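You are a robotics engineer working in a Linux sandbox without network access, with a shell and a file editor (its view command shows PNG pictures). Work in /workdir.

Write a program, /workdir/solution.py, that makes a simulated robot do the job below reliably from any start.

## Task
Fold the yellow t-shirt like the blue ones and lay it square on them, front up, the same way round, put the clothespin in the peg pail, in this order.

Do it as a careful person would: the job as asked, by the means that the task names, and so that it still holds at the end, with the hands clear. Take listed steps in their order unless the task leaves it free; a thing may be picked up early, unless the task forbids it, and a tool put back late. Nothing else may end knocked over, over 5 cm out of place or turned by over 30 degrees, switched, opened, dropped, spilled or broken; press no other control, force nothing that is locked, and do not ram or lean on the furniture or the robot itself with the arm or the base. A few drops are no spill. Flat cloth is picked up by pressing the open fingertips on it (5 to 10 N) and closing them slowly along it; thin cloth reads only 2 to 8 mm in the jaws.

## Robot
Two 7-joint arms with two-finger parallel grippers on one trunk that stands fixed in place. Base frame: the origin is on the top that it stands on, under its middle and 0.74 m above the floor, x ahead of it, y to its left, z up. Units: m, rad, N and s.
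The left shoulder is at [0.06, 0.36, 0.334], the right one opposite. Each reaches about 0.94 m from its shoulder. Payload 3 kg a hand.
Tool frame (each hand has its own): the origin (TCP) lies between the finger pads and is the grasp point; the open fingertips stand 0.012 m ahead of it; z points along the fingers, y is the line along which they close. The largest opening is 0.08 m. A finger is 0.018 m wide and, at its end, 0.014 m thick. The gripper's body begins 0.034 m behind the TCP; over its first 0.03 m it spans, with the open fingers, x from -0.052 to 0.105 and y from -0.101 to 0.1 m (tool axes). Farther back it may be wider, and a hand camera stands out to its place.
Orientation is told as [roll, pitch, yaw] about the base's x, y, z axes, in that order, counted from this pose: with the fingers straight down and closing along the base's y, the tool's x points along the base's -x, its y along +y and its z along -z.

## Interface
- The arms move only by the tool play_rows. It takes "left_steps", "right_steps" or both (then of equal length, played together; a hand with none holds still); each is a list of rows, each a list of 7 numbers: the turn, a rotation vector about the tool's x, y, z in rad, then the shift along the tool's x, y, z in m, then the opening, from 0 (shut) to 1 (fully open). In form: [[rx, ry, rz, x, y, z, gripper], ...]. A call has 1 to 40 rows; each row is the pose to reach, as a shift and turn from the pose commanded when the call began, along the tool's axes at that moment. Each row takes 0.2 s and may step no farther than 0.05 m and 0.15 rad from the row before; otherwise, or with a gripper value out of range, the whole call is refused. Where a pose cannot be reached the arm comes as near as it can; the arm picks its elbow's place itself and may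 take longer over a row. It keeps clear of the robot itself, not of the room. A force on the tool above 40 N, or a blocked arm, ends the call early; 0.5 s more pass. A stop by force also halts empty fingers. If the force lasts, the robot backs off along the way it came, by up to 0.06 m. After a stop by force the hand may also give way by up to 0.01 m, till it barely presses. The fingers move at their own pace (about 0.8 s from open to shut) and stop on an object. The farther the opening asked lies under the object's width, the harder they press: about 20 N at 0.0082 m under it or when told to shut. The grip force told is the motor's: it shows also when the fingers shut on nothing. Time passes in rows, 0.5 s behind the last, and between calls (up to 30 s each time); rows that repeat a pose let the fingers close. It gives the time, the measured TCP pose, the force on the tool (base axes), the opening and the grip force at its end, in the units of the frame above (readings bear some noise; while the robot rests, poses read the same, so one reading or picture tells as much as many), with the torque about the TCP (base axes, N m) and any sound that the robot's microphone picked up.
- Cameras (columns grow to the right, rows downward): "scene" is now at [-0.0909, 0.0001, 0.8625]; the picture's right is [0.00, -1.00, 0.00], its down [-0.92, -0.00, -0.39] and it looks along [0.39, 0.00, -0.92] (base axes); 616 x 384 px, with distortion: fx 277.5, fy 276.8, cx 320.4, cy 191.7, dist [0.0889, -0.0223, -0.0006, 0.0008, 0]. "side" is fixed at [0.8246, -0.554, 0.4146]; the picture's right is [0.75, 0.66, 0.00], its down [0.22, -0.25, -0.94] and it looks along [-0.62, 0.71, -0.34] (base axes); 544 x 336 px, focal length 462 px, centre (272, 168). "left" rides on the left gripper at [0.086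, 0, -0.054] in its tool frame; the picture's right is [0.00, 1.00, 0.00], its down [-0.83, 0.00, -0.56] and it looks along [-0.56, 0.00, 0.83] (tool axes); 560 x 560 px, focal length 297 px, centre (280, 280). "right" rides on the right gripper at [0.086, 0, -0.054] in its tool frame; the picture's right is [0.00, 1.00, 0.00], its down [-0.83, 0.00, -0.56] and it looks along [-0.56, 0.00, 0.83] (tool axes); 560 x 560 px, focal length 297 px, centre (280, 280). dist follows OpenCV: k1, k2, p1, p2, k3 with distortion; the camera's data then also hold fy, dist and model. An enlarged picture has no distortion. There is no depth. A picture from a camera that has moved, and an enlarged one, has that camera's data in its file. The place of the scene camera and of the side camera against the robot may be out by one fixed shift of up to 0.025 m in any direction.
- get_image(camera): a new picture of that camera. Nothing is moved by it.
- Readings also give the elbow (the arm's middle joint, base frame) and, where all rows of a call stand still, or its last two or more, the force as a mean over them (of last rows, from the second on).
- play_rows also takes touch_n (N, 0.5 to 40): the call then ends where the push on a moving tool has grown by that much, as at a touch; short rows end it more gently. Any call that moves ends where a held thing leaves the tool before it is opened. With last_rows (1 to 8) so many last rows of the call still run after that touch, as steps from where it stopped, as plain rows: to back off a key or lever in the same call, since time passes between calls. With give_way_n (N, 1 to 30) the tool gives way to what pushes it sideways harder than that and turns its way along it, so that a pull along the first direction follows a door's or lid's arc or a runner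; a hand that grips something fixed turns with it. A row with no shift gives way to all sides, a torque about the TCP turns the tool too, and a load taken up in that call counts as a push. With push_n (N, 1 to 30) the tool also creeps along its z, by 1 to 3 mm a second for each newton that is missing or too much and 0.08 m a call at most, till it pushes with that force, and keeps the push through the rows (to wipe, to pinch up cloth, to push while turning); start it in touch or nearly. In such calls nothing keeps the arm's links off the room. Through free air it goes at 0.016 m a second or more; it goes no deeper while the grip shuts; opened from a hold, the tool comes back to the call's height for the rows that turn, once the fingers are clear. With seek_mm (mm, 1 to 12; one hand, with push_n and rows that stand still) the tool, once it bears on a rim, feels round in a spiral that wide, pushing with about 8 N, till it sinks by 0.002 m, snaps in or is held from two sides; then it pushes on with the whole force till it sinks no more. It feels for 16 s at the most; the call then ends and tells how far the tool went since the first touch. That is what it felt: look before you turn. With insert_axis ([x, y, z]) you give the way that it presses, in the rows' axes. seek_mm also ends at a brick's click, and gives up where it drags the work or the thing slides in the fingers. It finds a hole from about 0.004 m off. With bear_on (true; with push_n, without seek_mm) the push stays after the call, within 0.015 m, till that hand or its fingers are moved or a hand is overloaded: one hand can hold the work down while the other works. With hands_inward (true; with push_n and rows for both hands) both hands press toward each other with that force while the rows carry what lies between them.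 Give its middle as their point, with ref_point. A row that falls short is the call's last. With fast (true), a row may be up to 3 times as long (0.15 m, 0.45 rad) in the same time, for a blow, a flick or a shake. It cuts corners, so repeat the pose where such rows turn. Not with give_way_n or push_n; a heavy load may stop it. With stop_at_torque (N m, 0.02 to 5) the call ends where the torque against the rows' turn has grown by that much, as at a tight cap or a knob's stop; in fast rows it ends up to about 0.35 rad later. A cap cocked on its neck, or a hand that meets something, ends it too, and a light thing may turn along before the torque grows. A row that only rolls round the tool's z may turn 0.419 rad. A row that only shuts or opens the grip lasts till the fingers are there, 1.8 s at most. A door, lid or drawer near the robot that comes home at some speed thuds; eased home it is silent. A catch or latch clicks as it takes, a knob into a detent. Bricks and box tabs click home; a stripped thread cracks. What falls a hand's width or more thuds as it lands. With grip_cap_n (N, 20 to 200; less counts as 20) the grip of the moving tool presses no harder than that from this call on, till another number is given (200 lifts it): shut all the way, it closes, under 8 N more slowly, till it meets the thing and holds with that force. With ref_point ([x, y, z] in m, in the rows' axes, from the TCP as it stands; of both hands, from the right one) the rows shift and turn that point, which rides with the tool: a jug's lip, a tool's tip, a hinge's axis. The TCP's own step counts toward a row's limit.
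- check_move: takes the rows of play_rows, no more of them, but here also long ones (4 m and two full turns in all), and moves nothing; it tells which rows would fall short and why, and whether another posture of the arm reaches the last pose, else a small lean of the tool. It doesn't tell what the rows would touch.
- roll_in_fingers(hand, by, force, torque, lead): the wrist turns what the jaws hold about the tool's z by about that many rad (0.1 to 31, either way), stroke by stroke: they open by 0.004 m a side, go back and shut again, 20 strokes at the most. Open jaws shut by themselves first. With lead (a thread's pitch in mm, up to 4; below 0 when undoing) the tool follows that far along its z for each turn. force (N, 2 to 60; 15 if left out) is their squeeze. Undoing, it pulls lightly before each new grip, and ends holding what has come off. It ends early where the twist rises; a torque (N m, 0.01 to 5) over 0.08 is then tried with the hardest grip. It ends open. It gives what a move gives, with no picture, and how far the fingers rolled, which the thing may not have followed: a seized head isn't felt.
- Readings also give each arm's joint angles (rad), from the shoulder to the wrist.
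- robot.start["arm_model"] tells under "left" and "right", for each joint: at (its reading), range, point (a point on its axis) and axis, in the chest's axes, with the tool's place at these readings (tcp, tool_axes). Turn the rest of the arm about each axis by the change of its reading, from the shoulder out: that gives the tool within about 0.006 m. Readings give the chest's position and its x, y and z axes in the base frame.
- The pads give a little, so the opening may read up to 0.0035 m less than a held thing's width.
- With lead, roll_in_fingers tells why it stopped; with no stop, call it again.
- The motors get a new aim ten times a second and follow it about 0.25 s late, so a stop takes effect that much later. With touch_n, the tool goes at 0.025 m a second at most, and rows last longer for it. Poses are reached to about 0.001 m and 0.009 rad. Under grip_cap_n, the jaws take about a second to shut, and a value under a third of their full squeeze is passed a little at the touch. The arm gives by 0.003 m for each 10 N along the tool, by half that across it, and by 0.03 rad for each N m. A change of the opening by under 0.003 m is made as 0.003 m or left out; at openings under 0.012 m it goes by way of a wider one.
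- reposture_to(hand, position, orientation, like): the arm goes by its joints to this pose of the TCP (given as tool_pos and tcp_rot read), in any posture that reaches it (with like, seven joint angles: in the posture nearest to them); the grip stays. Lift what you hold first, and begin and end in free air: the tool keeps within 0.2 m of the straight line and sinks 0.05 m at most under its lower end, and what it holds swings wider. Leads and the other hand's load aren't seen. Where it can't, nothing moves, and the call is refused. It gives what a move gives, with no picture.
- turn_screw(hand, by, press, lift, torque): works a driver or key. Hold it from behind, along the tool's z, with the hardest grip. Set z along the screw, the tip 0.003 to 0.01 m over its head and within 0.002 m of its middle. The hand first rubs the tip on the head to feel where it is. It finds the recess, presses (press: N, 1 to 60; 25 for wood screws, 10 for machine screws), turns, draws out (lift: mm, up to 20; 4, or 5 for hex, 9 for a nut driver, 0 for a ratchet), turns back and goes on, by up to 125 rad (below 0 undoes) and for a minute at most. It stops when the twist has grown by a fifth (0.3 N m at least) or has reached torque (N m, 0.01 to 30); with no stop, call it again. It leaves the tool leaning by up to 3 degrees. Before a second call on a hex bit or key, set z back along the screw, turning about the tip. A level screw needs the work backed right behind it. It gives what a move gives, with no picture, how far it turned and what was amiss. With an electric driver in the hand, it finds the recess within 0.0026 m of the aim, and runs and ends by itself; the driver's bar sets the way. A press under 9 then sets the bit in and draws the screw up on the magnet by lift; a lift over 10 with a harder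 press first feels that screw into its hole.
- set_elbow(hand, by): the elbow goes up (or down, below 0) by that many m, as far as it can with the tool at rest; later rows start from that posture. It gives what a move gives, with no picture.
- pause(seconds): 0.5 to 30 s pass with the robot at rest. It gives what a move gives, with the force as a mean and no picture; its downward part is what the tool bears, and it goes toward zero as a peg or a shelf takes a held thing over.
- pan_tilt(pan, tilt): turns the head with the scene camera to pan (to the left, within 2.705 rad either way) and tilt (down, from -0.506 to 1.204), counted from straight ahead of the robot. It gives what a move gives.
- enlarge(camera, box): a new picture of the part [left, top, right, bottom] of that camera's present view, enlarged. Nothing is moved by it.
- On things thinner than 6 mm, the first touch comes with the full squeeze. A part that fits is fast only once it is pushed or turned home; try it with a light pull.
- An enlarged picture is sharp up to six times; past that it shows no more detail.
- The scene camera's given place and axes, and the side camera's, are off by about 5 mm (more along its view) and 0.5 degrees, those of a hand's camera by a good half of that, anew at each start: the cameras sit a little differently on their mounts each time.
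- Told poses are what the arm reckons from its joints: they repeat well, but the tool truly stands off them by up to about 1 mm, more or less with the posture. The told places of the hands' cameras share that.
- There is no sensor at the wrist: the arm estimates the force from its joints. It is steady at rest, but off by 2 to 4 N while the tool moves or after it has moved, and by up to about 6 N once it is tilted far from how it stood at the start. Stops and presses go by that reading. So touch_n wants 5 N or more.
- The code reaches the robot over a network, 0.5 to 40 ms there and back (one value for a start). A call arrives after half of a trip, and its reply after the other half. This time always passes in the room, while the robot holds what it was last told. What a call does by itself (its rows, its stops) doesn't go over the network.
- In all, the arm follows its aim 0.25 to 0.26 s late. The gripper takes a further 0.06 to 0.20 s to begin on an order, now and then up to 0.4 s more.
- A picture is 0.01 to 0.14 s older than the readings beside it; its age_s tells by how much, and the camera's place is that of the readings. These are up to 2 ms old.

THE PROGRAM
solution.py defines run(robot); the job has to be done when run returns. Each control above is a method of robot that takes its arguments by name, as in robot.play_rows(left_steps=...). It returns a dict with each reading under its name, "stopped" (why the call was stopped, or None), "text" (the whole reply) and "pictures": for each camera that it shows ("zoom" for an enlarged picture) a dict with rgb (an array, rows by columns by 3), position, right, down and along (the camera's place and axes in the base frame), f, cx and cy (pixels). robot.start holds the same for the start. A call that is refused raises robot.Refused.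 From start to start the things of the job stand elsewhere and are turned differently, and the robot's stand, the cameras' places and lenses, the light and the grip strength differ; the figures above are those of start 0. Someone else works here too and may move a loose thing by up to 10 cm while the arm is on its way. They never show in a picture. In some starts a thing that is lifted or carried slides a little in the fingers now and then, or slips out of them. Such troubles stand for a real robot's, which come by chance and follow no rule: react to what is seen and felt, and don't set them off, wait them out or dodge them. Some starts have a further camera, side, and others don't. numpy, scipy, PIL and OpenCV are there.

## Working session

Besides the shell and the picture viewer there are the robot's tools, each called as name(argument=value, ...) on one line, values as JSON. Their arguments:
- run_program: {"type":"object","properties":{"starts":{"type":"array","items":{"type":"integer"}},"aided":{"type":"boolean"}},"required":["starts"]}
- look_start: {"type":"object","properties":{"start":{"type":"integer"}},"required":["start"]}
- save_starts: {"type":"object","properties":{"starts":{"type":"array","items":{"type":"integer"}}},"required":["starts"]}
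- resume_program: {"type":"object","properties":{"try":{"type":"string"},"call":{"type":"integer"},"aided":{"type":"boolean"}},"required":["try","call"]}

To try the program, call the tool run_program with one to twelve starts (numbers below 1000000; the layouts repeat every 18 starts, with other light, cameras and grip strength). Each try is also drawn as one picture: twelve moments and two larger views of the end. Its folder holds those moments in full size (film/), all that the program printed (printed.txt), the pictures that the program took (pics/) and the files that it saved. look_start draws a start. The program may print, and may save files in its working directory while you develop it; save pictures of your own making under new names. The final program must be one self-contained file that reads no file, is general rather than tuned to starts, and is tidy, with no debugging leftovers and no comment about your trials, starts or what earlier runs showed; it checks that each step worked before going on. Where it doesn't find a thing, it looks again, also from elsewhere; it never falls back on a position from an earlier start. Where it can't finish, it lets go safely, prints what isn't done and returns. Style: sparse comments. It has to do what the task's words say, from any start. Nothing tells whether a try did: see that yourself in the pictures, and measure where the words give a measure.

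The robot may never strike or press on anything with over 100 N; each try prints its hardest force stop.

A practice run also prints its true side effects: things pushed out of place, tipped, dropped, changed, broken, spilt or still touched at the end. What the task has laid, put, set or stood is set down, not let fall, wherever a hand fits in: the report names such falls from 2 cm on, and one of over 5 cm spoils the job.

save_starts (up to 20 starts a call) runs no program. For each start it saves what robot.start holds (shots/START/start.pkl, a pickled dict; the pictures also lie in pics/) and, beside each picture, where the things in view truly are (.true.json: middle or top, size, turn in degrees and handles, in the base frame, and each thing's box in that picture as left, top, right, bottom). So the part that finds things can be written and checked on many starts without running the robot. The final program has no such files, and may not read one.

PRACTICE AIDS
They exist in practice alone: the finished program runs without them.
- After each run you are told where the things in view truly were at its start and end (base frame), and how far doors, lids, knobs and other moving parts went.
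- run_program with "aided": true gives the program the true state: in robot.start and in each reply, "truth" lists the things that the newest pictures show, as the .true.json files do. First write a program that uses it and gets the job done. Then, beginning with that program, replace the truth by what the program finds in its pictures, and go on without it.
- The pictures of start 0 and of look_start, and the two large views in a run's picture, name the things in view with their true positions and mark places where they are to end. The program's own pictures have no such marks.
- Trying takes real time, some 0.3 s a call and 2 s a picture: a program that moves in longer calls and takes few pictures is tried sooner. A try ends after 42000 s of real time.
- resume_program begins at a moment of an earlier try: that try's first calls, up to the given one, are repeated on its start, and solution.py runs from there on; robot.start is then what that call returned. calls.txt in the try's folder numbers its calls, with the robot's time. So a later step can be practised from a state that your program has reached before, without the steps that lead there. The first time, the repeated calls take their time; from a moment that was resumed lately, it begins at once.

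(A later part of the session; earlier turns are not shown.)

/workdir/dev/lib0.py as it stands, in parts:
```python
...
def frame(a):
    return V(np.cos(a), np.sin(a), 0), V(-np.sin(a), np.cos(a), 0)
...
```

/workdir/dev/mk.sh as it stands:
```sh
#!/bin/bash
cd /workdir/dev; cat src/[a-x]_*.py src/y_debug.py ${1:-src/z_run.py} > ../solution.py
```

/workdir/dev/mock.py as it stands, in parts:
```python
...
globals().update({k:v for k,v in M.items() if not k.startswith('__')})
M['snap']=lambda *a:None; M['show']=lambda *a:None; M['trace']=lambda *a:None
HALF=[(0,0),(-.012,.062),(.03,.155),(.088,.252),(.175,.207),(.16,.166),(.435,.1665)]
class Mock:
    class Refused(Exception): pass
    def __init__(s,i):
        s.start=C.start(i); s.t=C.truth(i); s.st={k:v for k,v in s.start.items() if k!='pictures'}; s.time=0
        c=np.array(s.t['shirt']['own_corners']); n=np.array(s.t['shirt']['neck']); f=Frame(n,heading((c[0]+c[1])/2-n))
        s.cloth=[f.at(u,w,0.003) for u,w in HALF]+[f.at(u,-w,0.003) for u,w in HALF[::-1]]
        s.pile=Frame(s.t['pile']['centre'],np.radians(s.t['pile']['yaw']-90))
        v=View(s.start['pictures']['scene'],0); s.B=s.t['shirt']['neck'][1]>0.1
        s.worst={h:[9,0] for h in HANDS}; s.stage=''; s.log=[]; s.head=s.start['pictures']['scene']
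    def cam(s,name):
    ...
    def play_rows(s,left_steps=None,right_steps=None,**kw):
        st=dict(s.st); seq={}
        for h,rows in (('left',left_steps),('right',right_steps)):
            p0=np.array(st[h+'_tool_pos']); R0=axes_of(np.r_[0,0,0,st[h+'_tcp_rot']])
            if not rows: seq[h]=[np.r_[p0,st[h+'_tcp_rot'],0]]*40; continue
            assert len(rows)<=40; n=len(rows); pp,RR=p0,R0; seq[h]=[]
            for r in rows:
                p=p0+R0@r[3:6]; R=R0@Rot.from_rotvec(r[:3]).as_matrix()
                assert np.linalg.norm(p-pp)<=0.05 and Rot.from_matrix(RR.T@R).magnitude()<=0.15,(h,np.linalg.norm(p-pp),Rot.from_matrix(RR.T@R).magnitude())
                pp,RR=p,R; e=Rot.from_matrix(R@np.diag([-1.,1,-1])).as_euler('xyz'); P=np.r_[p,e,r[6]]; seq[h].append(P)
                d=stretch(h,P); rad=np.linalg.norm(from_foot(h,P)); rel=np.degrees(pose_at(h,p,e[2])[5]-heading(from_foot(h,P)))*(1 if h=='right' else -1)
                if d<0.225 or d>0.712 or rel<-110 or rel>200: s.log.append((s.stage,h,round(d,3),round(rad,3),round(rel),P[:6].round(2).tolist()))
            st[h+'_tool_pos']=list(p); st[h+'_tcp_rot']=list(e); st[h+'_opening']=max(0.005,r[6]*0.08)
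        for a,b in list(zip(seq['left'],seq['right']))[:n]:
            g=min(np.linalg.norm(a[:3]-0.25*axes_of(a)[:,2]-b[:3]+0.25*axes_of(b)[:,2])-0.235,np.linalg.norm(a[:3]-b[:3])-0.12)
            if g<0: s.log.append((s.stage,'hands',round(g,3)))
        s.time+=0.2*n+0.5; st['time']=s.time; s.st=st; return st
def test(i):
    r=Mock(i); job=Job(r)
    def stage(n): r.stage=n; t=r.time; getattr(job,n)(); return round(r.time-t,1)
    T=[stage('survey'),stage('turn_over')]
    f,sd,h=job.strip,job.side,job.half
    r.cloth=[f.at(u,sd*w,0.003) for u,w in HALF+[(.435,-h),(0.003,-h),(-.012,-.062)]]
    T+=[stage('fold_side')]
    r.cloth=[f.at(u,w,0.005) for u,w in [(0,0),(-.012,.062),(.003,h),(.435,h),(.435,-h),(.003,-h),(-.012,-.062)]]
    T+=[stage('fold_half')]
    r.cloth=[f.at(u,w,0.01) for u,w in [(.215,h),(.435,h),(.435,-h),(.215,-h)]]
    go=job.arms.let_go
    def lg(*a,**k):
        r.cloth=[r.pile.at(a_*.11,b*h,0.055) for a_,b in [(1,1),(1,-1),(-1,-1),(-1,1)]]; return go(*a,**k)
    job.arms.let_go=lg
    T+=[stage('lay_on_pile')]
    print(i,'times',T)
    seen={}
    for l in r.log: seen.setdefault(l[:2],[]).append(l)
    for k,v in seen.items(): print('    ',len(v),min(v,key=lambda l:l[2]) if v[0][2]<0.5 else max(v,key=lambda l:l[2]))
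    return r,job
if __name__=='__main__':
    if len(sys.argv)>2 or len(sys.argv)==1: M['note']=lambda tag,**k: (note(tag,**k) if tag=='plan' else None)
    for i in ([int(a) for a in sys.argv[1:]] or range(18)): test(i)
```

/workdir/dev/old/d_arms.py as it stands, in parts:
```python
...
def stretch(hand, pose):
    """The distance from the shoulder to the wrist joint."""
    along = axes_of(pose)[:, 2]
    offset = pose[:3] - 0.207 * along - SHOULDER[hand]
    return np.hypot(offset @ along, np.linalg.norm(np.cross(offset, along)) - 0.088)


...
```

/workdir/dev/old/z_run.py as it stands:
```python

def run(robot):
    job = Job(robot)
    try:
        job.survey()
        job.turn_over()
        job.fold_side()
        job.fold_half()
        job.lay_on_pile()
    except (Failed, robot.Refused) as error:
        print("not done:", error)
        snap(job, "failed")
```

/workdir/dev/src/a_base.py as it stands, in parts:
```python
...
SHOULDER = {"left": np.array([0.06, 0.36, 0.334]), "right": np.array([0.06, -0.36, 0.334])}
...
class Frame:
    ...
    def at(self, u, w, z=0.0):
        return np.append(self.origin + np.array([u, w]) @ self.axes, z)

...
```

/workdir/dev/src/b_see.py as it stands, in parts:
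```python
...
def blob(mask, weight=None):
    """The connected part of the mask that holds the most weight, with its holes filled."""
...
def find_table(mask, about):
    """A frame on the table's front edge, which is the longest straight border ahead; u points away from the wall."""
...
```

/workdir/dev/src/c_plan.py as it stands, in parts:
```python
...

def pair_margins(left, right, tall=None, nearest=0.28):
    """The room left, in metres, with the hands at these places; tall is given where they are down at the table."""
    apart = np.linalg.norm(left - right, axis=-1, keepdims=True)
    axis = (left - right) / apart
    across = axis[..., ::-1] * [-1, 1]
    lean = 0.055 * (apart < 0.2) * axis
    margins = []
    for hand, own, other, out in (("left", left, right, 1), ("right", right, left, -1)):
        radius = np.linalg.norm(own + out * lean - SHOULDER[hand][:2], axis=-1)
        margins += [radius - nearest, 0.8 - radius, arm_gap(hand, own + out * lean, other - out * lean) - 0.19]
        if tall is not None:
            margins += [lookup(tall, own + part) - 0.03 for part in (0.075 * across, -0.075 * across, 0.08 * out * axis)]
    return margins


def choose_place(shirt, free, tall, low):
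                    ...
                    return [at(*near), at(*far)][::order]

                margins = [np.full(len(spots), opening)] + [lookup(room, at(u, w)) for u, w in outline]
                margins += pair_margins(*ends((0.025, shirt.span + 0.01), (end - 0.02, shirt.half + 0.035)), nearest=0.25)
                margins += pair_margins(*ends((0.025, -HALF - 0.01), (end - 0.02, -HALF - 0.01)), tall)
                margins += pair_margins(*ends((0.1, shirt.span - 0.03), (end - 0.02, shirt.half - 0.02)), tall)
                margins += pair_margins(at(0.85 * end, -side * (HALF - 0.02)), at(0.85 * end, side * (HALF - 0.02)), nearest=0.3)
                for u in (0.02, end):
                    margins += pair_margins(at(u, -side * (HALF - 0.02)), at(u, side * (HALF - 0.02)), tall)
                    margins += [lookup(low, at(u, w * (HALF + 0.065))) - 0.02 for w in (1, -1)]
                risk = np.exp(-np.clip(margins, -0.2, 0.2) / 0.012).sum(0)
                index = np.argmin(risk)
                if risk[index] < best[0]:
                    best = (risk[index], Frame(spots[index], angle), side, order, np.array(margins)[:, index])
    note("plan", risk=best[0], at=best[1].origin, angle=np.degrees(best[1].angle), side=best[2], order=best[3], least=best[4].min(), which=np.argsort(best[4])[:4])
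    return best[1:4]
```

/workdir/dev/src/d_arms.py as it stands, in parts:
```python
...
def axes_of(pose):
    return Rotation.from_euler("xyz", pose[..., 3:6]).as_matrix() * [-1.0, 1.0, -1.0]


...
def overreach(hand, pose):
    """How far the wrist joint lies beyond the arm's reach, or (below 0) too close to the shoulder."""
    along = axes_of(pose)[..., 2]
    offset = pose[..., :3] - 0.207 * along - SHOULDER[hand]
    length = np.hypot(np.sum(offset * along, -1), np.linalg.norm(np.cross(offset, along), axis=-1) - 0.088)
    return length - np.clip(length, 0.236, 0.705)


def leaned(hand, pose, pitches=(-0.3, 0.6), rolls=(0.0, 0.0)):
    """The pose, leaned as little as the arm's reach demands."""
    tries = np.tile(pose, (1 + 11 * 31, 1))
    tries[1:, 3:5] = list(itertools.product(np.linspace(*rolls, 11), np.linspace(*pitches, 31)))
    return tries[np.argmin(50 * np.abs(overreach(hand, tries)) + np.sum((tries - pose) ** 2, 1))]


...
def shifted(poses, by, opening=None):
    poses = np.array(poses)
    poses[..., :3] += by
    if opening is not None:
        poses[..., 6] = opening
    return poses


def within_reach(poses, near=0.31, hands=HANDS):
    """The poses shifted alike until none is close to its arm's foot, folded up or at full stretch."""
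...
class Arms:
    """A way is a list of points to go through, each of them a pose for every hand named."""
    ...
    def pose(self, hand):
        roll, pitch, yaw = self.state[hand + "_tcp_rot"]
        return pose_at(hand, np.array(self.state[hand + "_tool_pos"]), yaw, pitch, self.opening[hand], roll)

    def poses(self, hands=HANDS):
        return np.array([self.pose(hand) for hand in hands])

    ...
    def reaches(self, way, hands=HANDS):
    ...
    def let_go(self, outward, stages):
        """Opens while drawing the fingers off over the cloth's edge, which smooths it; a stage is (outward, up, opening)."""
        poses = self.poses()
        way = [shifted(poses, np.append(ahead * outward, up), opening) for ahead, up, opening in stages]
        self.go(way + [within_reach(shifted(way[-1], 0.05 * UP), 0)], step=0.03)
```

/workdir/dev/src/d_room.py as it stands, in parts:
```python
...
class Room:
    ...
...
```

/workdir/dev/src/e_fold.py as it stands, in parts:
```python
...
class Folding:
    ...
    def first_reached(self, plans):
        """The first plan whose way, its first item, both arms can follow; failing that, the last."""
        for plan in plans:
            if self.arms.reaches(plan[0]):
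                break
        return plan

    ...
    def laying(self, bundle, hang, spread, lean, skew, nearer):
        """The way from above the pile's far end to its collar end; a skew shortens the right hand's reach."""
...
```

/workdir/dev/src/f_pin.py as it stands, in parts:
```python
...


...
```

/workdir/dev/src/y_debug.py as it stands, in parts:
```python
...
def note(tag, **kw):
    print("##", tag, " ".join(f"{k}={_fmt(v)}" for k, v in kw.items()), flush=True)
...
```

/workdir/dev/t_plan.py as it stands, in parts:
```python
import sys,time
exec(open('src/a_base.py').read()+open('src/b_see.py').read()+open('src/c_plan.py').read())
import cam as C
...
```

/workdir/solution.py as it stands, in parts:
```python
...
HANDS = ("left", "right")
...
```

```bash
            raise Failed("the folded shirt isn't of the blue ones' size")
        pleat = VAR["pleat"]

        def plan(spread, lean):
            w = np.array([spread, -spread])
            outer = np.array([edge(bundle.points, 0, -1, one - 0.008, one + 0.008) for one in w]).mean() - 0.003
            return [side_by_side(frame, outer + pleat / 2, w, 0.028, lean, -0.12, pleat)], spread, lean, outer

        self.approach(plan(*STANCES[1])[0][0])
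        (grasp,), spread, lean, outer = self.first_reached(plan(*stance) for stance in STANCES)
        self.take(grasp, bundle.mask, 0.01)
        hang, w = bundle.length / 2 - outer - pleat, (spread, -spread)
        arms.go([within_reach(side_by_side(frame, outer + pleat + 0.025, w, 0.095, lean), 0)], step=0.03)
        local, bare = frame.local(GRID), np.any([view.table for view in arms.views(0.003)], 0)
        bared = [bare[(np.abs(local[..., 0] - outer - 0.035) < 0.02) & (np.abs(local[..., 1] - one) < 0.015)].mean() for one in w]
        note("peel", bared=np.array(bared), hang=hang)
        snap(self, "peel")
        arms.go([within_reach(side_by_side(frame, outer + pleat + share * hang, w, z, lean)) for share, z in ((0.65, 0.03 + hang), (0.8, 0.29))], step=0.035)
        arms.travel(within_reach(self.laying(bundle, hang, spread, lean, 0, 0)[0]), step=0.04)
        snap(self, "above pile")
        views = arms.views(PILE_TOP - 0.004)
        if has_moved(room.pile.mask, views, "blue"):
            room.pile = find_pile(views)
        tries = [(spread, lean, skew, nearer) for skew, nearer in ((0, 0), (0.1, 0), (0.15, 0.004), (0.22, 0.008), (0.3, 0.012))]
        ways = [self.laying(bundle, hang, *one) for one in tries]
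        ways = [way for way in ways[:-1] if overreach("right", way[1:, 1]).max() < 0.004] + ways[-1:]
        note("lay", left=len(ways))
        way, = self.first_reached((way,) for way in ways)
        arms.go([within_reach(way[0], 0), *way[1:]], step=0.025)
        snap(self, "on pile")
        arms.let_go(-room.pile.frame.axes[0], VAR["bundle"])

    def check_pile(self):
        pile = self.room.pile
        views = self.arms.look(pile.frame.origin, pile.frame.angle + np.pi / 2, PILE_TOP + 0.012)
        laid = Box(cloth_in(views), pile.frame.angle)
        show("laid", self, laid.mask, views, pile.frame)
        note("laid", length=laid.length, width=laid.width, off=pile.frame.local(laid.frame.origin), turn=np.degrees(laid.frame.angle - pile.frame.angle), pile=np.array([pile.length, pile.width]))
EOF
cat > src/d_room.py <<'EOF'


# What stands where

# Points on the fingertips, and on the gripper's body, its camera and the wrist, in tool axes.
TIPS = np.array([(x, y, 0.012) for x in (-0.009, 0.009) for y in (-0.04, 0, 0.04)])
BODY = np.array([(x, y, z) for x in (-0.032, 0.032) for y in np.linspace(-0.1, 0.1, 11) for z in (-0.034, -0.1)]
                + [(x, y, -0.034) for x in (-0.052, 0.05, 0.07, 0.09, 0.105) for y in (-0.03, 0, 0.03)]
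                + [(*0.06 * unit(angle), z) for angle in np.arange(8) * np.pi / 4 for z in (-0.15, -0.25)])


def lowest(pose, heights, shape):
    """The least height of the TCP at which the shape clears the map of heights."""
    offsets = shape @ axes_of(pose).T
    return np.max(lookup(heights, pose[:3] + offsets) - offsets[:, 2])


class Room:
    def __init__(self, arms):
        self.arms, self.scene_error = arms, np.zeros(3)
        self.table = self.pile = self.pail = self.open_spot = None

    def scene(self):
        camera = dict(self.arms.picture("scene"))
        camera["position"] = camera["position"] - self.scene_error
        return camera

    def stations(self):
        """Moves the hands from one place to look from to the next."""
        for turn in (np.pi, 0):
            for bearings in ((0.0, 0.3), (0.7, 0.7), (-0.5, -0.4)):
                self.arms.sweep(bearings, turn)
                yield [self.scene()] + [self.arms.picture(hand) for hand in HANDS]

    def survey(self):
        """Gives the flat shirt, its mask and the free part of the table."""
        arms = self.arms
        arms.sweep((0.0, 0.3) if self.table is None else (0.4, 0.0))
        scene = self.scene()
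        rough = Shirt(cloth_in([View(scene, 0.003)]))
        views = arms.look(rough.frame.at(0.2, 0), np.pi / 2, 0.003)
        mask = cloth_in(views)
        shirt = Shirt(mask)
        show("shirt", self, mask, views, shirt.frame)
        self.open_spot = shirt.frame.at(shirt.length / 2, 0)
        error = rough.frame.at(rough.length / 2, 0) - self.open_spot
        if np.linalg.norm(error) < 0.04:
            self.scene_error, scene["position"] = self.scene_error + error, scene["position"] - error
        plain = View(scene, 0)
        self.table = find_table(blob(plain.table | mask, mask), shirt.frame.angle)
        self.pile = find_pile([View(scene, PILE_TOP - 0.006)])
        self.pail = find_pail([scene] + [view.camera for view in views])
        note("room", table=self.table.origin, angle=np.degrees(self.table.angle), pail=self.pail, error=error)
        free = ndimage.binary_closing(np.any([view.table for view in views + [plain]], 0) | mask, iterations=2)
        return shirt, mask, free & blob(free, mask) & self.on_table(0) & (self.obstacles() > 0)

    def on_table(self, margin):
        ahead = self.table.local(GRID)[..., 0]
        return (ahead < margin) & (ahead > -TABLE_DEPTH - margin)

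    def obstacles(self):
        """Each cell's distance from the robot's feet and the pail."""
        return from_robot() if self.pail is None else np.minimum(from_robot(), distance_from(self.pail) - PAIL_RADIUS - 0.01)

    def heights(self):
        """What a hand has to stay above: the wall behind the table, the pile with the shirt on it, and the pail."""
        heights = np.zeros(GRID.shape[:2])
        if self.table is not None:
            heights[self.table.local(GRID)[..., 0] < -TABLE_DEPTH - 0.025] = 0.3
        if self.pile is not None:
            heights[clearance(self.pile.mask) < 0.025] = PILE_TOP + 0.03
        if self.pail is not None:
            heights[distance_from(self.pail) < PAIL_RADIUS + 0.012] = PAIL_TOP + 0.004
        return heights

    def withdraw(self):
        """Sets down whatever the hands hold, opens them and raises them."""
        arms = self.arms
        poses, holding = arms.poses(), [arms.holds(hand, 0.0012) for hand in HANDS]
        low = [lowest(pose, self.heights(), np.vstack([TIPS, BODY])) + 0.006 for pose in poses]
        poses[holding, 2] = np.minimum(poses[:, 2], low)[holding]
        opened = shifted(poses, 0, 0.034)
        raised = opened.copy()
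        raised[:, 2] = np.maximum(raised[:, 2], 0.2)
        for goal, options in ((poses, {"touch_n": 10}), (opened, {}), (raised, {})):
            if goal is poses and not any(holding):
                continue
            try:
                arms.go([np.column_stack([arms.poses()[:, :6], goal[:, 6]]) if goal is opened else goal], slack=1, **options)
            except Failed as error:
                print("while letting go:", error)
EOF
cat > src/f_pin.py <<'EOF'


# The clothespin

def comfort(hand, *points):
    """How well the worst of the points lies within this arm's range."""
    radii = np.array([np.linalg.norm(from_foot(hand, point)) for point in points])
    return np.minimum(radii - 0.2, 0.84 - radii).min()


def entry(hand, pose):
    """A pose high up on the open side of the given one."""
    way_in = shifted(pose, np.append(0.18 * unit(heading(np.array([0.55, 0.0]) - pose[:2])), 0.22 - pose[2]))
    return within_reach([way_in], 0.33, [hand])[0]


def grasp_way(hand, pin, turn, pitch, along):
    """Entry, hover and grasp; jaws that stand askew open wider, and turn the pin in line as they close."""
    z = 0.0015 + 0.012 * np.cos(pitch) + 0.009 * abs(np.sin(pitch))
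    grasp = pose_at(hand, pin.at(along, 0, z), pin.angle + turn, pitch, 0.034 + 0.03 * abs(np.sin(turn)))
    return [entry(hand, grasp), shifted(grasp, -0.06 * axes_of(grasp)[:, 2]), grasp]


class Tidying:
    def __init__(self, arms, room):
        self.arms, self.room, self.barred, self.in_pail = arms, room, None, None

    def pin_places(self):
        room = self.room
        return room.on_table(0.01) & (distance_from(room.pail) > PAIL_RADIUS - 0.015) & ~room.pile.mask

    def search(self):
        room, seen, pin = self.room, [], None
        for cameras in room.stations():
            seen += cameras
            pail = find_pail(seen)
            note("pail", at=pail)
            if pail is None:
                continue
            room.pail = pail
            for camera in sorted(seen, key=lambda one: one["position"][2]):
                pin = pin or find_pin(camera, self.pin_places())
            if pin:
                return pin
        raise Failed("the clothespin is nowhere to be seen" if pail is not None else "the pail is nowhere to be seen")

    def make_room(self, hand, far):
        """Turns the other arm away, but not as far as the wall."""
        if hand == "left":
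            return self.arms.sweep([0.0], np.pi, ["right"])
        ahead = [bearing for bearing in np.arange(0.3, far + 0.01, 0.1)
                 if self.room.table.local(SHOULDER["left"][:2] + 0.48 * unit(bearing))[0] > 0.15 - TABLE_DEPTH]
        self.arms.sweep([max(ahead, default=0.3)], np.pi, ["left"])

    def clear(self, hand, way, heights, shape):
        dense = self.arms.filled(way, [hand], 0.02)[:, 0]
        return all(pose[2] >= lowest(pose, heights, shape) for pose in dense) and self.arms.reaches(way, [hand])

    def choose_grasp(self, hand, pin):
        heights, room, rated = self.room.heights(), from_robot(), []
        for turn, flip, pitch, along in itertools.product(np.linspace(-0.9, 0.9, 9), (0, np.pi), (-0.35, 0, 0.3, 0.6), (-0.02, 0, 0.02)):
            grasp = grasp_way(hand, pin, turn + flip, pitch, along)[-1]
            space = lookup(room, grasp[:3] + BODY @ axes_of(grasp).T).min()
            hanging = along * np.cos(flip) * np.sin(pitch)
            if abs(overreach(hand, grasp)) < 0.008 and space > -0.02:
                rated.append((abs(turn) - 8 * min(space, 0.07) - 25 * hanging + 5 * abs(along), (turn + flip, pitch, along)))
        for _, grip in sorted(rated):
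            if self.clear(hand, grasp_way(hand, pin, *grip), heights, np.vstack([TIPS, BODY])):
                note("grasp", hand=hand, grip=np.array(grip))
                return grip
        return None

    def pick(self, hand, pin, grip):
        """Takes the pin and gives its two ends in tool axes."""
        arms = self.arms
        way = grasp_way(hand, pin, *grip)
        arms.go(way[:2], [hand])
        for _ in range(3):
            seen = find_pin(arms.picture(hand), self.pin_places())
            if seen is None:
                arms.go(way[:1], [hand])
                raise Failed("the clothespin is no longer where it was")
            shift, pin = np.linalg.norm(seen.origin - pin.origin), Frame(seen.origin, pin.angle + wrap(2 * (seen.angle - pin.angle)) / 2)
            note("pin", at=pin.origin, angle=np.degrees(pin.angle), shift=shift)
            nearby = grasp_way(hand, pin, *grip)
            if shift < 0.02 and self.clear(hand, nearby[1:], self.room.heights(), np.vstack([TIPS, BODY])):
                way = nearby
                break
            arms.go(way[:1], [hand])
            grip = self.choose_grasp(hand, pin)
            if grip is None:
                raise Failed("the clothespin is out of this hand's reach")
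            way = grasp_way(hand, pin, *grip)
            arms.go(way[:2], [hand])
        else:
            raise Failed("the clothespin doesn't stay put")
        grasp = way[2]
        arms.go([way[1], (way[1] + 3 * grasp) / 4], [hand], step=0.03, slack=0.008)
        arms.go([grasp], [hand], step=0.005, slack=0.005, touch_n=15)
        arms.go([shifted(grasp, 0, opening) for opening in (0.02, 0)], [hand])
        snap(self, "pin grasped")
        arms.go([shifted(pose, 0, 0) for pose in way[1::-1]], [hand], step=0.03)
        if not arms.holds(hand, 0.005):
            raise Failed("the fingers missed the clothespin")
        along = -grip[2] * np.sign(np.cos(grip[0])) + np.array([-0.5, 0.5]) * PIN_LENGTH
        return np.array([np.append(one * unit(grasp[5]), 0.005 - grasp[2]) for one in along]) @ axes_of(grasp)

    def release_ways(self, hand, ends):
        """Ways into the pail, first those that bring the pin closest to its bottom."""
        heights, rated = self.room.heights(), []
        for yaw, pitch, roll, aside in itertools.product(np.arange(12) * np.pi / 6, (-0.2, 0, 0.2, 0.4, 0.6), (-0.2, 0, 0.2), (0, 0.012)):
            pose = pose_at(hand, np.append(self.room.pail, 0), yaw, pitch, 0, roll)
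            pin = ends @ axes_of(pose).T
            pose[:2] += aside * unit(heading(np.array([0.55, 0.0]) - pose[:2])) - pin[:, :2].mean(0) * 0.7
            pose[2] = max(lowest(pose, heights, BODY) + 0.001, 0.012 - pin[:, 2].min())
            space = lookup(from_robot_map, pose[:3] + BODY @ axes_of(pose).T).min()
            if abs(overreach(hand, pose)) < 0.008:
                hover = shifted(pose, (PAIL_TOP + 0.018 - pose[2] - min(pin[:, 2].min(), -0.012)) * UP)
                fall = pose[2] + pin[:, 2].mean()
                rated.append((fall + 0.3 * aside - 0.1 * min(space, 0.12), fall, [entry(hand, pose), hover, pose]))
        return [one[1:] for one in sorted(rated, key=lambda one: one[0])]

    def choose_release(self, hand, ends):
        for fall, way in self.release_ways(hand, ends)[:90]:
            if self.arms.reaches(way, [hand]):
                note("release", fall=fall, pose=way[-1])
                return way
        return None

    def deliver(self, hand, ends):
        arms, room = self.arms, self.room
        for _ in range(3):
            way = self.choose_release(hand, ends)
            if way is None:
                return self.hand_over(hand, ends)
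            arms.go(way[:2], [hand], step=0.035)
            rim = find_rim(arms.picture(hand), room.pail)
            snap(self, "over pail")
            if rim is None:
                arms.go(way[:1], [hand])
                room.pail = self.pail_again(hand)
                continue
            shift, room.pail = np.append(rim - room.pail, 0), rim
            nearby = [shifted(pose, shift) for pose in way[1:]]
            if np.linalg.norm(shift) < 0.025 and arms.reaches(nearby, [hand]):
                break
            arms.go(way[:1], [hand])
        else:
            raise Failed("the pail doesn't stay put")
        hover, low = nearby
        arms.go([hover, shifted(low, 0.02 * UP)], [hand], step=0.02, slack=0.008)
        arms.go([low], [hand], step=0.008, slack=0.008)
        if not arms.holds(hand, 0.005):
            raise Failed("the clothespin slipped out")
        arms.go([shifted(low, 0, 0.028)] * 2, [hand])
        arms.go([shifted(hover, 0, 0.028)], [hand], step=0.025)
        snap(self, "released")
        keep("pailview", self, hand)
        arms.go([shifted(way[0], 0, 0.028)], [hand])

    def pail_again(self, hand):
        pail = find_pail([self.room.scene()] + [self.arms.picture(one) for one in HANDS])
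        if pail is None:
            raise Failed("the pail is no longer where it was")
        return pail

    def hand_over(self, hand, ends):
        """Lays the pin down in the open, for the other hand."""
        self.barred = hand
        raise Failed("this hand doesn't reach the pail")

    def put_away(self):
        pin = self.search()
        for hand in sorted(HANDS, key=lambda one: (one == self.barred, -comfort(one, pin.origin, self.room.pail))):
            self.make_room(hand, 1.3)
            grip = self.choose_grasp(hand, pin)
            if grip is not None:
                break
            self.arms.sweep((0.0, 0.3), np.pi)
        else:
            raise Failed("neither hand reaches the clothespin")
        ends = self.pick(hand, pin, grip)
        self.make_room(hand, 0.5)
        self.deliver(hand, ends)


from_robot_map = from_robot()
EOF
cat > src/z_run.py <<'EOF'


def attempt(step, room, tries=3):
    for left in range(tries)[::-1]:
        try:
            return step()
        except (Failed, room.arms.robot.Refused) as error:
            print(f"{step.__name__.replace('_', ' ')}: {error}")
            snap(room, "failed")
            room.withdraw()
            if not left:
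                raise Failed(error) from None


def run(robot):
    setup(robot)
    arms = Arms(robot)
    room = Room(arms)
    folding, tidying = Folding(arms, room), Tidying(arms, room)
    steps = [folding.turn_over, folding.fold_side, folding.fold_half, folding.lay_on_pile, folding.check_pile, tidying.put_away]
    if PIN_ONLY: steps = [room.survey, tidying.put_away]
    try:
        for step in steps:
            attempt(step, room)
    except Failed as error:
        print("not done:", error)
    arms.sweep((0.0, 0.3), np.pi)
EOF
python - <<'EOF'
p='/workdir/dev/src/y_debug.py'; s=open(p).read()
s=s.replace('job.robot.get_image','job.arms.robot.get_image')
s=s[:s.index('    _pickle.dump({k: v for k, v in job.__dict__')]
s=s.replace('''    r = job.arms.robot.get_image(camera="scene")
    tr = [t for t in r.get("truth", []) if "yellow" in t["name"] or (tag == "pile" and "blue" in t["name"])]
    print("-- show", _N[0], tag, "frame", _fmt(frame.origin), "%.1f" % np.degrees(frame.angle), [{k: v for k, v in t.items() if k in ("centre", "corners", "top_z", "neck", "yaw", "lies_open")} for t in tr])
''','''    print("-- show", _N[0], tag, "frame", _fmt(frame.origin), "%.1f" % np.degrees(frame.angle))
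    _pickle.dump([v.camera for v in views], open(f"cams_{_N[0]:02d}_{tag}.pkl", "wb"))
''').replace('f"show_{_N[0]:02d}.png"','f"show_{_N[0]:02d}_{tag}.png"').replace('f"snap_{_N[0]:02d}.png"','f"snap_{_N[0]:02d}_{tag.replace(\' \', \'_\')}.png"')
s+='''def keep(tag, job, hand):
    _N[0] += 1
    _pickle.dump(dict(camera=job.arms.picture(hand), pail=job.room.pail), open(f"{tag}_{_N[0]:02d}.pkl", "wb"))
import sys
PIN_ONLY = False
VAR = dict(land=0.032, collar=OPEN_COLLAR, bundle=OPEN_BUNDLE, pleat=0.05, height=0.014, tilt=0.0)
def setup(robot):
    if not hasattr(robot, "mock"): sys.stdout = open("log.txt", "w", 1)
'''
open(p,'w').write(s)
EOF
ls src; ./mk.sh; python -c "import ast;ast.parse(open('/workdir/solution.py').read())"
```

```text
a_base.py
b_see.py
c_plan.py
d_arms.py
d_room.py
e_fold.py
f_pin.py
y_debug.py
z_run.py
```

```bash
cd /workdir/dev; python - <<'EOF'
s=open('mock.py').read()
s=s.replace("M['snap']=lambda *a:None;","M['keep']=lambda *a:None; M['snap']=lambda *a:None;")
s=s.replace("class Mock:\n","def stretch(hand,pose):\n    along = axes_of(pose)[:, 2]; offset = pose[:3] - 0.207 * along - SHOULDER[hand]\n    return np.hypot(offset @ along, np.linalg.norm(np.cross(offset, along)) - 0.088)\nclass Mock:\n    mock=1\n    def check_move(s,**k):\n        assert all(len(v)<=40 for v in k.values()); return dict(text='every row is in reach')\n")
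s=s.replace("max(0.005,r[6]*0.08)","max(0.011,r[6]*0.08)")
s=s[:s.index("def test(i):")]+'''def test(i):
    r=Mock(i); arms=Arms(r); room=Room(arms); job=Folding(arms,room); tid=Tidying(arms,room)
    def stage(n,o=job): r.stage=n; t=r.time; getattr(o,n)(); return round(r.time-t,1)
    T=[stage('turn_over')]
    f,sd,h=job.strip,job.side,M['HALF']
    r.cloth=[f.at(u,sd*w,0.003) for u,w in SHAPE+[(.435,-h),(0.003,-h),(-.012,-.062)]]
    T+=[stage('fold_side')]
    r.cloth=[f.at(u,w,0.005) for u,w in [(0,0),(-.012,.062),(.003,h),(.435,h),(.435,-h),(.003,-h),(-.012,-.062)]]
    T+=[stage('fold_half')]
    r.cloth=[f.at(u,w,0.01) for u,w in [(.215,h),(.435,h),(.435,-h),(.215,-h)]]
    go=job.arms.let_go
    def lg(*a,**k):
        r.cloth=[r.pile.at(a_*.11,b*h,0.055) for a_,b in [(1,1),(1,-1),(-1,-1),(-1,1)]]; return go(*a,**k)
    job.arms.let_go=lg
    T+=[stage('lay_on_pile'),stage('check_pile'),stage('put_away',tid)]
    room.withdraw()
    print(i,'times',T)
    seen={}
    for l in r.log: seen.setdefault(l[:2],[]).append(l)
    for k,v in seen.items(): print('    ',len(v),min(v,key=lambda l:l[2]) if v[0][2]<0.5 else max(v,key=lambda l:l[2]))
    return r,job
if __name__=='__main__':
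    if len(sys.argv)>2 or len(sys.argv)==1: M['note']=lambda tag,**k: (note(tag,**k) if tag in os.environ.get('TAGS','').split() else None)
    for i in ([int(a) for a in sys.argv[1:]] or range(18)): test(i)
'''
s=s.replace("HALF=[(0,0)","SHAPE=[(0,0)").replace("for u,w in HALF]","for u,w in SHAPE]").replace("in HALF[::-1]","in SHAPE[::-1]")
open('mock.py','w').write(s)
EOF
time python mock.py 0 2>&1 | cut -c1-220 | grep -v "check text"
```

```text
## pile lines=[0.077, 0.686]
## room table=[0.561, 0.07] angle=7.074 pail=[0.208, 0.23] error=[0.0, -0.0, 0.0]
## plan risk=14.325 at=[0.55, -0.28] angle=135.000 side=1 order=-1 least=-0.018 which=[ 1 41 50 70]
## moved? stray=0.000
## side sleeve=[0.096, 0.227] hem=[0.415, 0.147] area=0.121
## moved? stray=0.000
## half upper=-0.000 lower=0.000 start=[0.202, 0.204] goal=[-0.186, -0.186] area=0.082
## half upper=-0.000 lower=0.000 start=[0.205, 0.205] goal=[-0.186, -0.186] area=0.082
## moved? stray=0.000
## pile lines=[0.161, 1.79]
## bundle length=0.222 width=0.185
## moved? stray=0.000
## peel bared=[0.0, 0.0] hang=0.175
## moved? stray=0.000
## lay left=5
## laid length=0.222 width=0.186 off=[-0.0, -0.0] turn=0.000 pile=[0.223, 0.176]
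## pail at=[0.208, 0.23]
## pin? at=[0.005, 0.214] sides=[0.078, 0.019] ring=0.901 allowed=1.000
## grasp hand=right grip=[0.0, -0.35, 0.0]
## pin? at=[0.007, 0.216] sides=[0.073, 0.013] ring=1.000 allowed=1.000
## pin at=[0.007, 0.216] angle=48.814 shift=0.003
## release fall=0.046 pose=[0.207, 0.232, 0.056, 0.0, 0.0, 2.094, 0.0]
## rim at=[0.2, 0.224] inside=1.000 around=0.999
0 times [28.9, 13.5, 17.3, 22.5, 1.7, 33.8]
     11 ('fold_half', 'left', np.float64(0.726), np.float64(0.786), 87, [0.59, -0.22, 0.02, -0.1, -0.28, -2.36])
real	0m7.551s
user	0m7.233s
sys	0m0.476s
```

```bash
cd /workdir/dev; python - <<'EOF'
p='src/d_room.py'; s=open(p).read()
s=s.replace("find_table(blob(plain.table | mask, mask), shirt.frame.angle)","find_table(blob(ndimage.binary_closing(plain.table | mask, iterations=4), mask), shirt.frame.angle)")
open(p,'w').write(s)
EOF
./mk.sh; TAGS="plan room grasp release lay" python mock.py 2>&1 | cut -c1-200 | sed 's/np.float64//g' | grep -v "^## \(pile\|pail\)" | awk '/## plan/{printf "%s %s %s %s %s | ", $3,$4,$5,$6,$9; next} /## room/{printf "%s %s %s |", $3,$4,$5; next} /## grasp/{printf "%s %s %s %s |", $3,$4,$5,$6; next} /## release/{printf "%s |", $3; next} /## lay/{printf "%s |", $3; next} {print}'
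```

```text
table=[0.667, 0.001] angle=0.074 |risk=3.497 at=[0.6, -0.26] angle=140.000 least=-0.001 | left=5 |hand=right grip=[0.0, 0.0, -0.02] |fall=0.048 |0 times [28.5, 13.5, 17.3, 22.5, 1.7, 32.4]
     12 ('fold_half', 'left', (0.739), (0.801), 86, [0.63, -0.2, 0.02, -0.1, -0.28, -2.27])
table=[0.661, 0.002] angle=0.214 |risk=1.833 at=[0.59, -0.24] angle=140.000 least=0.010 | left=5 |hand=right grip=[0.0, 0.3, 0.02] |fall=0.040 |1 times [29.5, 13.5, 17.3, 22.3, 1.7, 30.6]
     11 ('fold_half', 'left', (0.719), (0.779), 86, [0.62, -0.18, 0.02, -0.1, -0.28, -2.27])
     1 ('lay_on_pile', 'left', (0.218), (0.321), 63, [0.37, 0.28, 0.09, -0.0, -0.28, -1.36])
table=[0.284, -0.294] angle=314.000 |risk=1.165 at=[0.59, 0.21] angle=-135.000 least=0.003 | left=5 |hand=left grip=[0.0, 0.6, 0.02] |fall=0.035 |2 times [27.7, 13.5, 17.3, 26.1, 1.7, 32.9]
table=[0.667, -0.001] angle=359.900 |risk=0.984 at=[0.59, -0.21] angle=140.000 least=0.015 | left=5 |hand=right grip=[0.0, 0.0, 0.0] |fall=0.048 |3 times [29.7, 13.5, 17.3, 22.5, 1.7, 33.4]
table=[0.667, 0.0] angle=0.000 |risk=1.120 at=[0.59, -0.22] angle=140.000 least=0.010 | left=5 |hand=right grip=[0.0, 0.0, 0.02] |fall=0.048 |4 times [30.1, 13.5, 17.3, 24.5, 1.7, 30.8]
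table=[0.667, 0.0] angle=0.027 |risk=1.859 at=[0.6, -0.24] angle=140.000 least=0.008 | left=5 |hand=right grip=[-0.45, -0.35, -0.02] |fall=0.039 |5 times [28.9, 13.5, 17.3, 22.7, 1.7, 34.0]
     12 ('fold_half', 'left', (0.727), (0.787), 87, [0.63, -0.18, 0.02, -0.1, -0.28, -2.27])
table=[0.667, -0.0] angle=359.982 |risk=1.988 at=[0.59, -0.26] angle=135.000 least=0.004 | left=5 |hand=right grip=[3.142, 0.0, -0.02] |fall=0.048 |6 times [29.5, 13.5, 17.3, 22.9, 1.7, 30.2]
     13 ('fold_half', 'left', (0.742), (0.799), 90, [0.63, -0.2, 0.02, -0.1, -0.28, -2.36])
     3 ('lay_on_pile', 'left', (0.204), (0.283), 89, [0.34, 0.36, 0.09, -0.0, -0.28, -1.57])
table=[0.283, -0.295] angle=313.767 |risk=0.426 at=[0.61, 0.2] angle=-140.000 least=0.019 | left=3 |hand=left grip=[0.0, 0.0, 0.02] |fall=0.048 |7 times [29.9, 13.5, 17.3, 28.1, 2.1, 37.5]
     15 ('put_away', 'left', (0.201), (0.289), -80, [0.26, 0.57, 0.12, 0.0, 0.0, 2.21])
table=[0.667, -0.0] angle=-0.013 |risk=0.717 at=[0.59, -0.21] angle=140.000 least=0.020 | left=5 |hand=right grip=[0.0, 0.6, 0.02] |fall=0.035 |8 times [28.5, 13.5, 17.3, 22.7, 1.7, 32.8]
table=[0.667, -0.002] angle=-0.190 |risk=2.836 at=[0.6, -0.24] angle=140.000 least=-0.000 | left=5 |hand=right grip=[0.0, 0.6, 0.02] |fall=0.035 |9 times [29.7, 13.5, 17.3, 23.1, 1.7, 32.4]
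     12 ('fold_half', 'left', (0.727), (0.787), 87, [0.63, -0.18, 0.02, -0.1, -0.28, -2.27])
table=[0.284, -0.294] angle=314.000 |risk=0.661 at=[0.6, 0.2] angle=-140.000 least=0.011 | left=1 |hand=left grip=[2.692, 0.6, -0.02] |fall=0.035 |fall=0.035 |10 times [28.5, 13.5, 17.3, 28.1, 2.3, 35.0]
     5 ('lay_on_pile', 'right', (0.729), (0.921), -32, [0.49, 0.46, 0.09, 0.3, -0.77, 0.53])
table=[0.282, -0.296] angle=313.669 |risk=0.794 at=[0.61, 0.2] angle=-140.000 least=0.007 | left=2 |hand=left grip=[0.0, 0.6, 0.02] |fall=0.035 |11 times [30.1, 13.5, 17.3, 27.9, 2.1, 35.5]
table=[0.667, -0.002] angle=-0.206 |risk=0.836 at=[0.59, -0.21] angle=140.000 least=0.018 | left=5 |hand=right grip=[3.142, 0.3, -0.02] |fall=0.040 |12 times [28.5, 13.5, 17.3, 22.7, 1.7, 30.8]
table=[0.284, -0.294] angle=314.000 |risk=0.542 at=[0.61, 0.2] angle=-140.000 least=0.015 | left=5 |hand=left grip=[4.042, 0.3, 0.02] |fall=0.052 |13 times [30.1, 13.5, 17.3, 26.3, 1.7, 30.4]
     1 ('lay_on_pile', 'right', (0.717), (0.889), -26, [0.56, 0.37, 0.09, 0.1, -0.55, 0.51])
     5 ('put_away', 'left', (0.222), (0.263), 54, [0.28, 0.5, 0.07, 0.0, 0.3, -0.38])
table=[0.667, 0.0] angle=0.040 |risk=1.248 at=[0.6, -0.19] angle=145.000 least=0.014 | left=5 |hand=right grip=[0.0, 0.6, 0.02] |fall=0.035 |14 times [29.5, 13.5, 17.3, 21.5, 1.7, 35.0]
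table=[0.284, -0.294] angle=313.983 |risk=0.786 at=[0.6, 0.19] angle=-140.000 least=0.009 | left=5 |hand=left grip=[0.0, 0.0, 0.0] |hand=left grip=[0.0, 0.0, -0.02] |fall=0.048 |15 times [27.5, 13.5, 17.3, 25.5, 1.7, 34.6]
     17 ('put_away', 'left', (0.207), (0.293), -11, [0.33, 0.47, 0.1, 0.0, 0.0, 0.57])
table=[0.285, -0.294] angle=314.103 |risk=1.405 at=[0.61, 0.2] angle=-140.000 least=-0.002 | left=5 |hand=left grip=[2.917, -0.35, 0.0] |fall=0.046 |16 times [29.1, 13.5, 17.3, 26.5, 1.7, 31.2]
table=[0.667, -0.003] angle=-0.260 |risk=1.596 at=[0.6, -0.18] angle=145.000 least=0.005 | left=5 |hand=right grip=[3.142, 0.6, -0.02] |fall=0.035 |17 times [29.3, 13.5, 17.3, 21.5, 1.7, 42.2]
     21 ('put_away', 'right', (0.391), (0.513), -114, [0.14, 0.15, 0.16, 0.0, 0.6, -0.57])
```

```bash
cd /workdir/dev; python - <<'EOF'
p='src/c_plan.py'; s=open(p).read()
s=s.replace("def pair_margins(left, right, tall=None, nearest=0.28):","def pair_margins(left, right, tall=None, nearest=0.28, farthest=0.8):")
s=s.replace("0.8 - radius","farthest - radius")
s=s.replace("at(u, side * (HALF - 0.02)), tall)","at(u, side * (HALF - 0.02)), tall, farthest=0.765)")
open(p,'w').write(s)
p='src/d_arms.py'; s=open(p).read()
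s=s.replace('''        poses = self.poses()
        way = [shifted(poses, np.append(ahead * outward, up), opening) for ahead, up, opening in stages]
''','''        poses = self.poses()
        way = [[leaned(hand, shifted(pose, np.append(ahead * outward, up), opening), pose[4] + [-0.1, 0.1], pose[3] + [-0.3, 0.3])
                for hand, pose in zip(HANDS, poses)] for ahead, up, opening in stages]
''')
open(p,'w').write(s)
p='src/e_fold.py'; s=open(p).read()
a=s.index("        tries = [(spread, lean, skew, nearer)"); b=s.index("        way, = self.first_reached((way,)")
s=s[:a]+'''        tries = sorted(itertools.product((0, 0.1, 0.2, 0.3), (0, 0.004, 0.008, 0.012)), key=lambda one: one[0] + 22 * one[1])
        ways = [self.laying(bundle, hang, spread, lean, *one) for one in tries]
        beyond = np.array([overreach("right", way[1:, 1]).max() for way in ways])
        note("lay", first=tries[np.flatnonzero(beyond < beyond.min() + 0.003)[0]], beyond=beyond.min())
        ways = [way for way, far in zip(ways, beyond) if far < beyond.min() + 0.003][:3]
'''+s[b:]
s=s.replace("way, = self.first_reached((way,) for way in ways)","way = next((way for way in ways if arms.reaches([within_reach(way[0], 0), *way[1:]])), ways[0])")
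open(p,'w').write(s)
p='src/f_pin.py'; s=open(p).read()
s=s.replace('''            grasp = grasp_way(hand, pin, turn + flip, pitch, along)[-1]
''','''            _, hover, grasp = grasp_way(hand, pin, turn + flip, pitch, along)
''').replace("if abs(overreach(hand, grasp)) < 0.008 and space","if np.abs(overreach(hand, np.array([hover, grasp]))).max() < 0.008 and space")
open(p,'w').write(s)
EOF
./mk.sh; TAGS="plan lay" python mock.py 2>&1 | cut -c1-200 | sed 's/np.float64//g' | awk '/## plan/{printf "%s %s %s %s %s %s %s %s %s| ", $3,$4,$5,$6,$9,$10,$11,$12,$13; next} /## lay/{printf "%s %s %s|", $3,$4,$5; next} {print}' | sed 's/times.*//'; sed -i 's/^PIN_ONLY = False/PIN_ONLY = True/' ../solution.py
```

```text
risk=5.195 at=[0.61, -0.22] angle=145.000 least=-0.003 which=[28 70 54 50]| first=(0, 0) beyond=0.000|0 
risk=2.113 at=[0.6, -0.21] angle=145.000 least=0.007 which=[50 1 54 28]| first=(0, 0) beyond=0.000|1 
risk=1.362 at=[0.59, 0.18] angle=-140.000 least=0.003 which=[ 0 46 44| first=(0, 0) beyond=0.000|2 
risk=1.168 at=[0.59, -0.19] angle=140.000 least=0.015 which=[ 0 1 80| first=(0, 0) beyond=0.000|3 
risk=1.447 at=[0.6, -0.19] angle=145.000 least=0.010 which=[ 0 40 1| first=(0, 0) beyond=0.000|4 
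risk=3.041 at=[0.6, -0.21] angle=145.000 least=0.001 which=[28 50 70 1]| first=(0, 0) beyond=0.000|5 
risk=3.443 at=[0.6, -0.22] angle=145.000 least=-0.001 which=[50 28 54 70]| first=(0, 0) beyond=0.000|6 
risk=0.676 at=[0.6, 0.18] angle=-140.000 least=0.019 which=[ 0 60 1| first=(0, 0.008) beyond=0.000|7 
risk=1.025 at=[0.6, -0.19] angle=145.000 least=0.016 which=[40 1 50 54]| first=(0, 0) beyond=0.000|8 
risk=2.981 at=[0.48, 0.22] angle=-120.000 least=-0.000 which=[ 0 1 75| first=(0, 0) beyond=0.000|9 
risk=0.900 at=[0.6, 0.18] angle=-140.000 least=0.011 which=[ 0 60 1| first=(0, 0.012) beyond=0.010|10 
     5 ('lay_on_pile', 'right', (0.728), (0.921), -32, [0.49, 0.46, 0.09, 0.36, -0.85, 0.53])
risk=1.045 at=[0.6, 0.18] angle=-140.000 least=0.007 which=[ 0 60 1| first=(0.2, 0.008) beyond=0.000|11 
risk=1.073 at=[0.59, -0.2] angle=140.000 least=0.018 which=[ 1 54 0| first=(0, 0) beyond=0.000|12 
risk=0.794 at=[0.6, 0.18] angle=-140.000 least=0.015 which=[ 0 60 1| first=(0, 0) beyond=0.000|13 
risk=1.334 at=[0.6, -0.18] angle=145.000 least=0.013 which=[40 1 0 80]| first=(0, 0) beyond=0.000|14 
risk=0.994 at=[0.6, 0.18] angle=-140.000 least=0.009 which=[ 0 60 1| first=(0, 0) beyond=0.000|15 
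     6 ('put_away', 'left', (0.224), (0.312), -15, [0.36, 0.45, 0.12, 0.0, 0.0, 0.56])
risk=1.661 at=[0.6, 0.18] angle=-140.000 least=-0.002 which=[ 0 60 1| first=(0, 0) beyond=0.000|16 
risk=1.653 at=[0.6, -0.17] angle=145.000 least=0.005 which=[ 0 1 40| first=(0, 0) beyond=0.000|17 
     21 ('put_away', 'right', (0.391), (0.513), -114, [0.14, 0.15, 0.16, 0.0, 0.6, -0.57])
```

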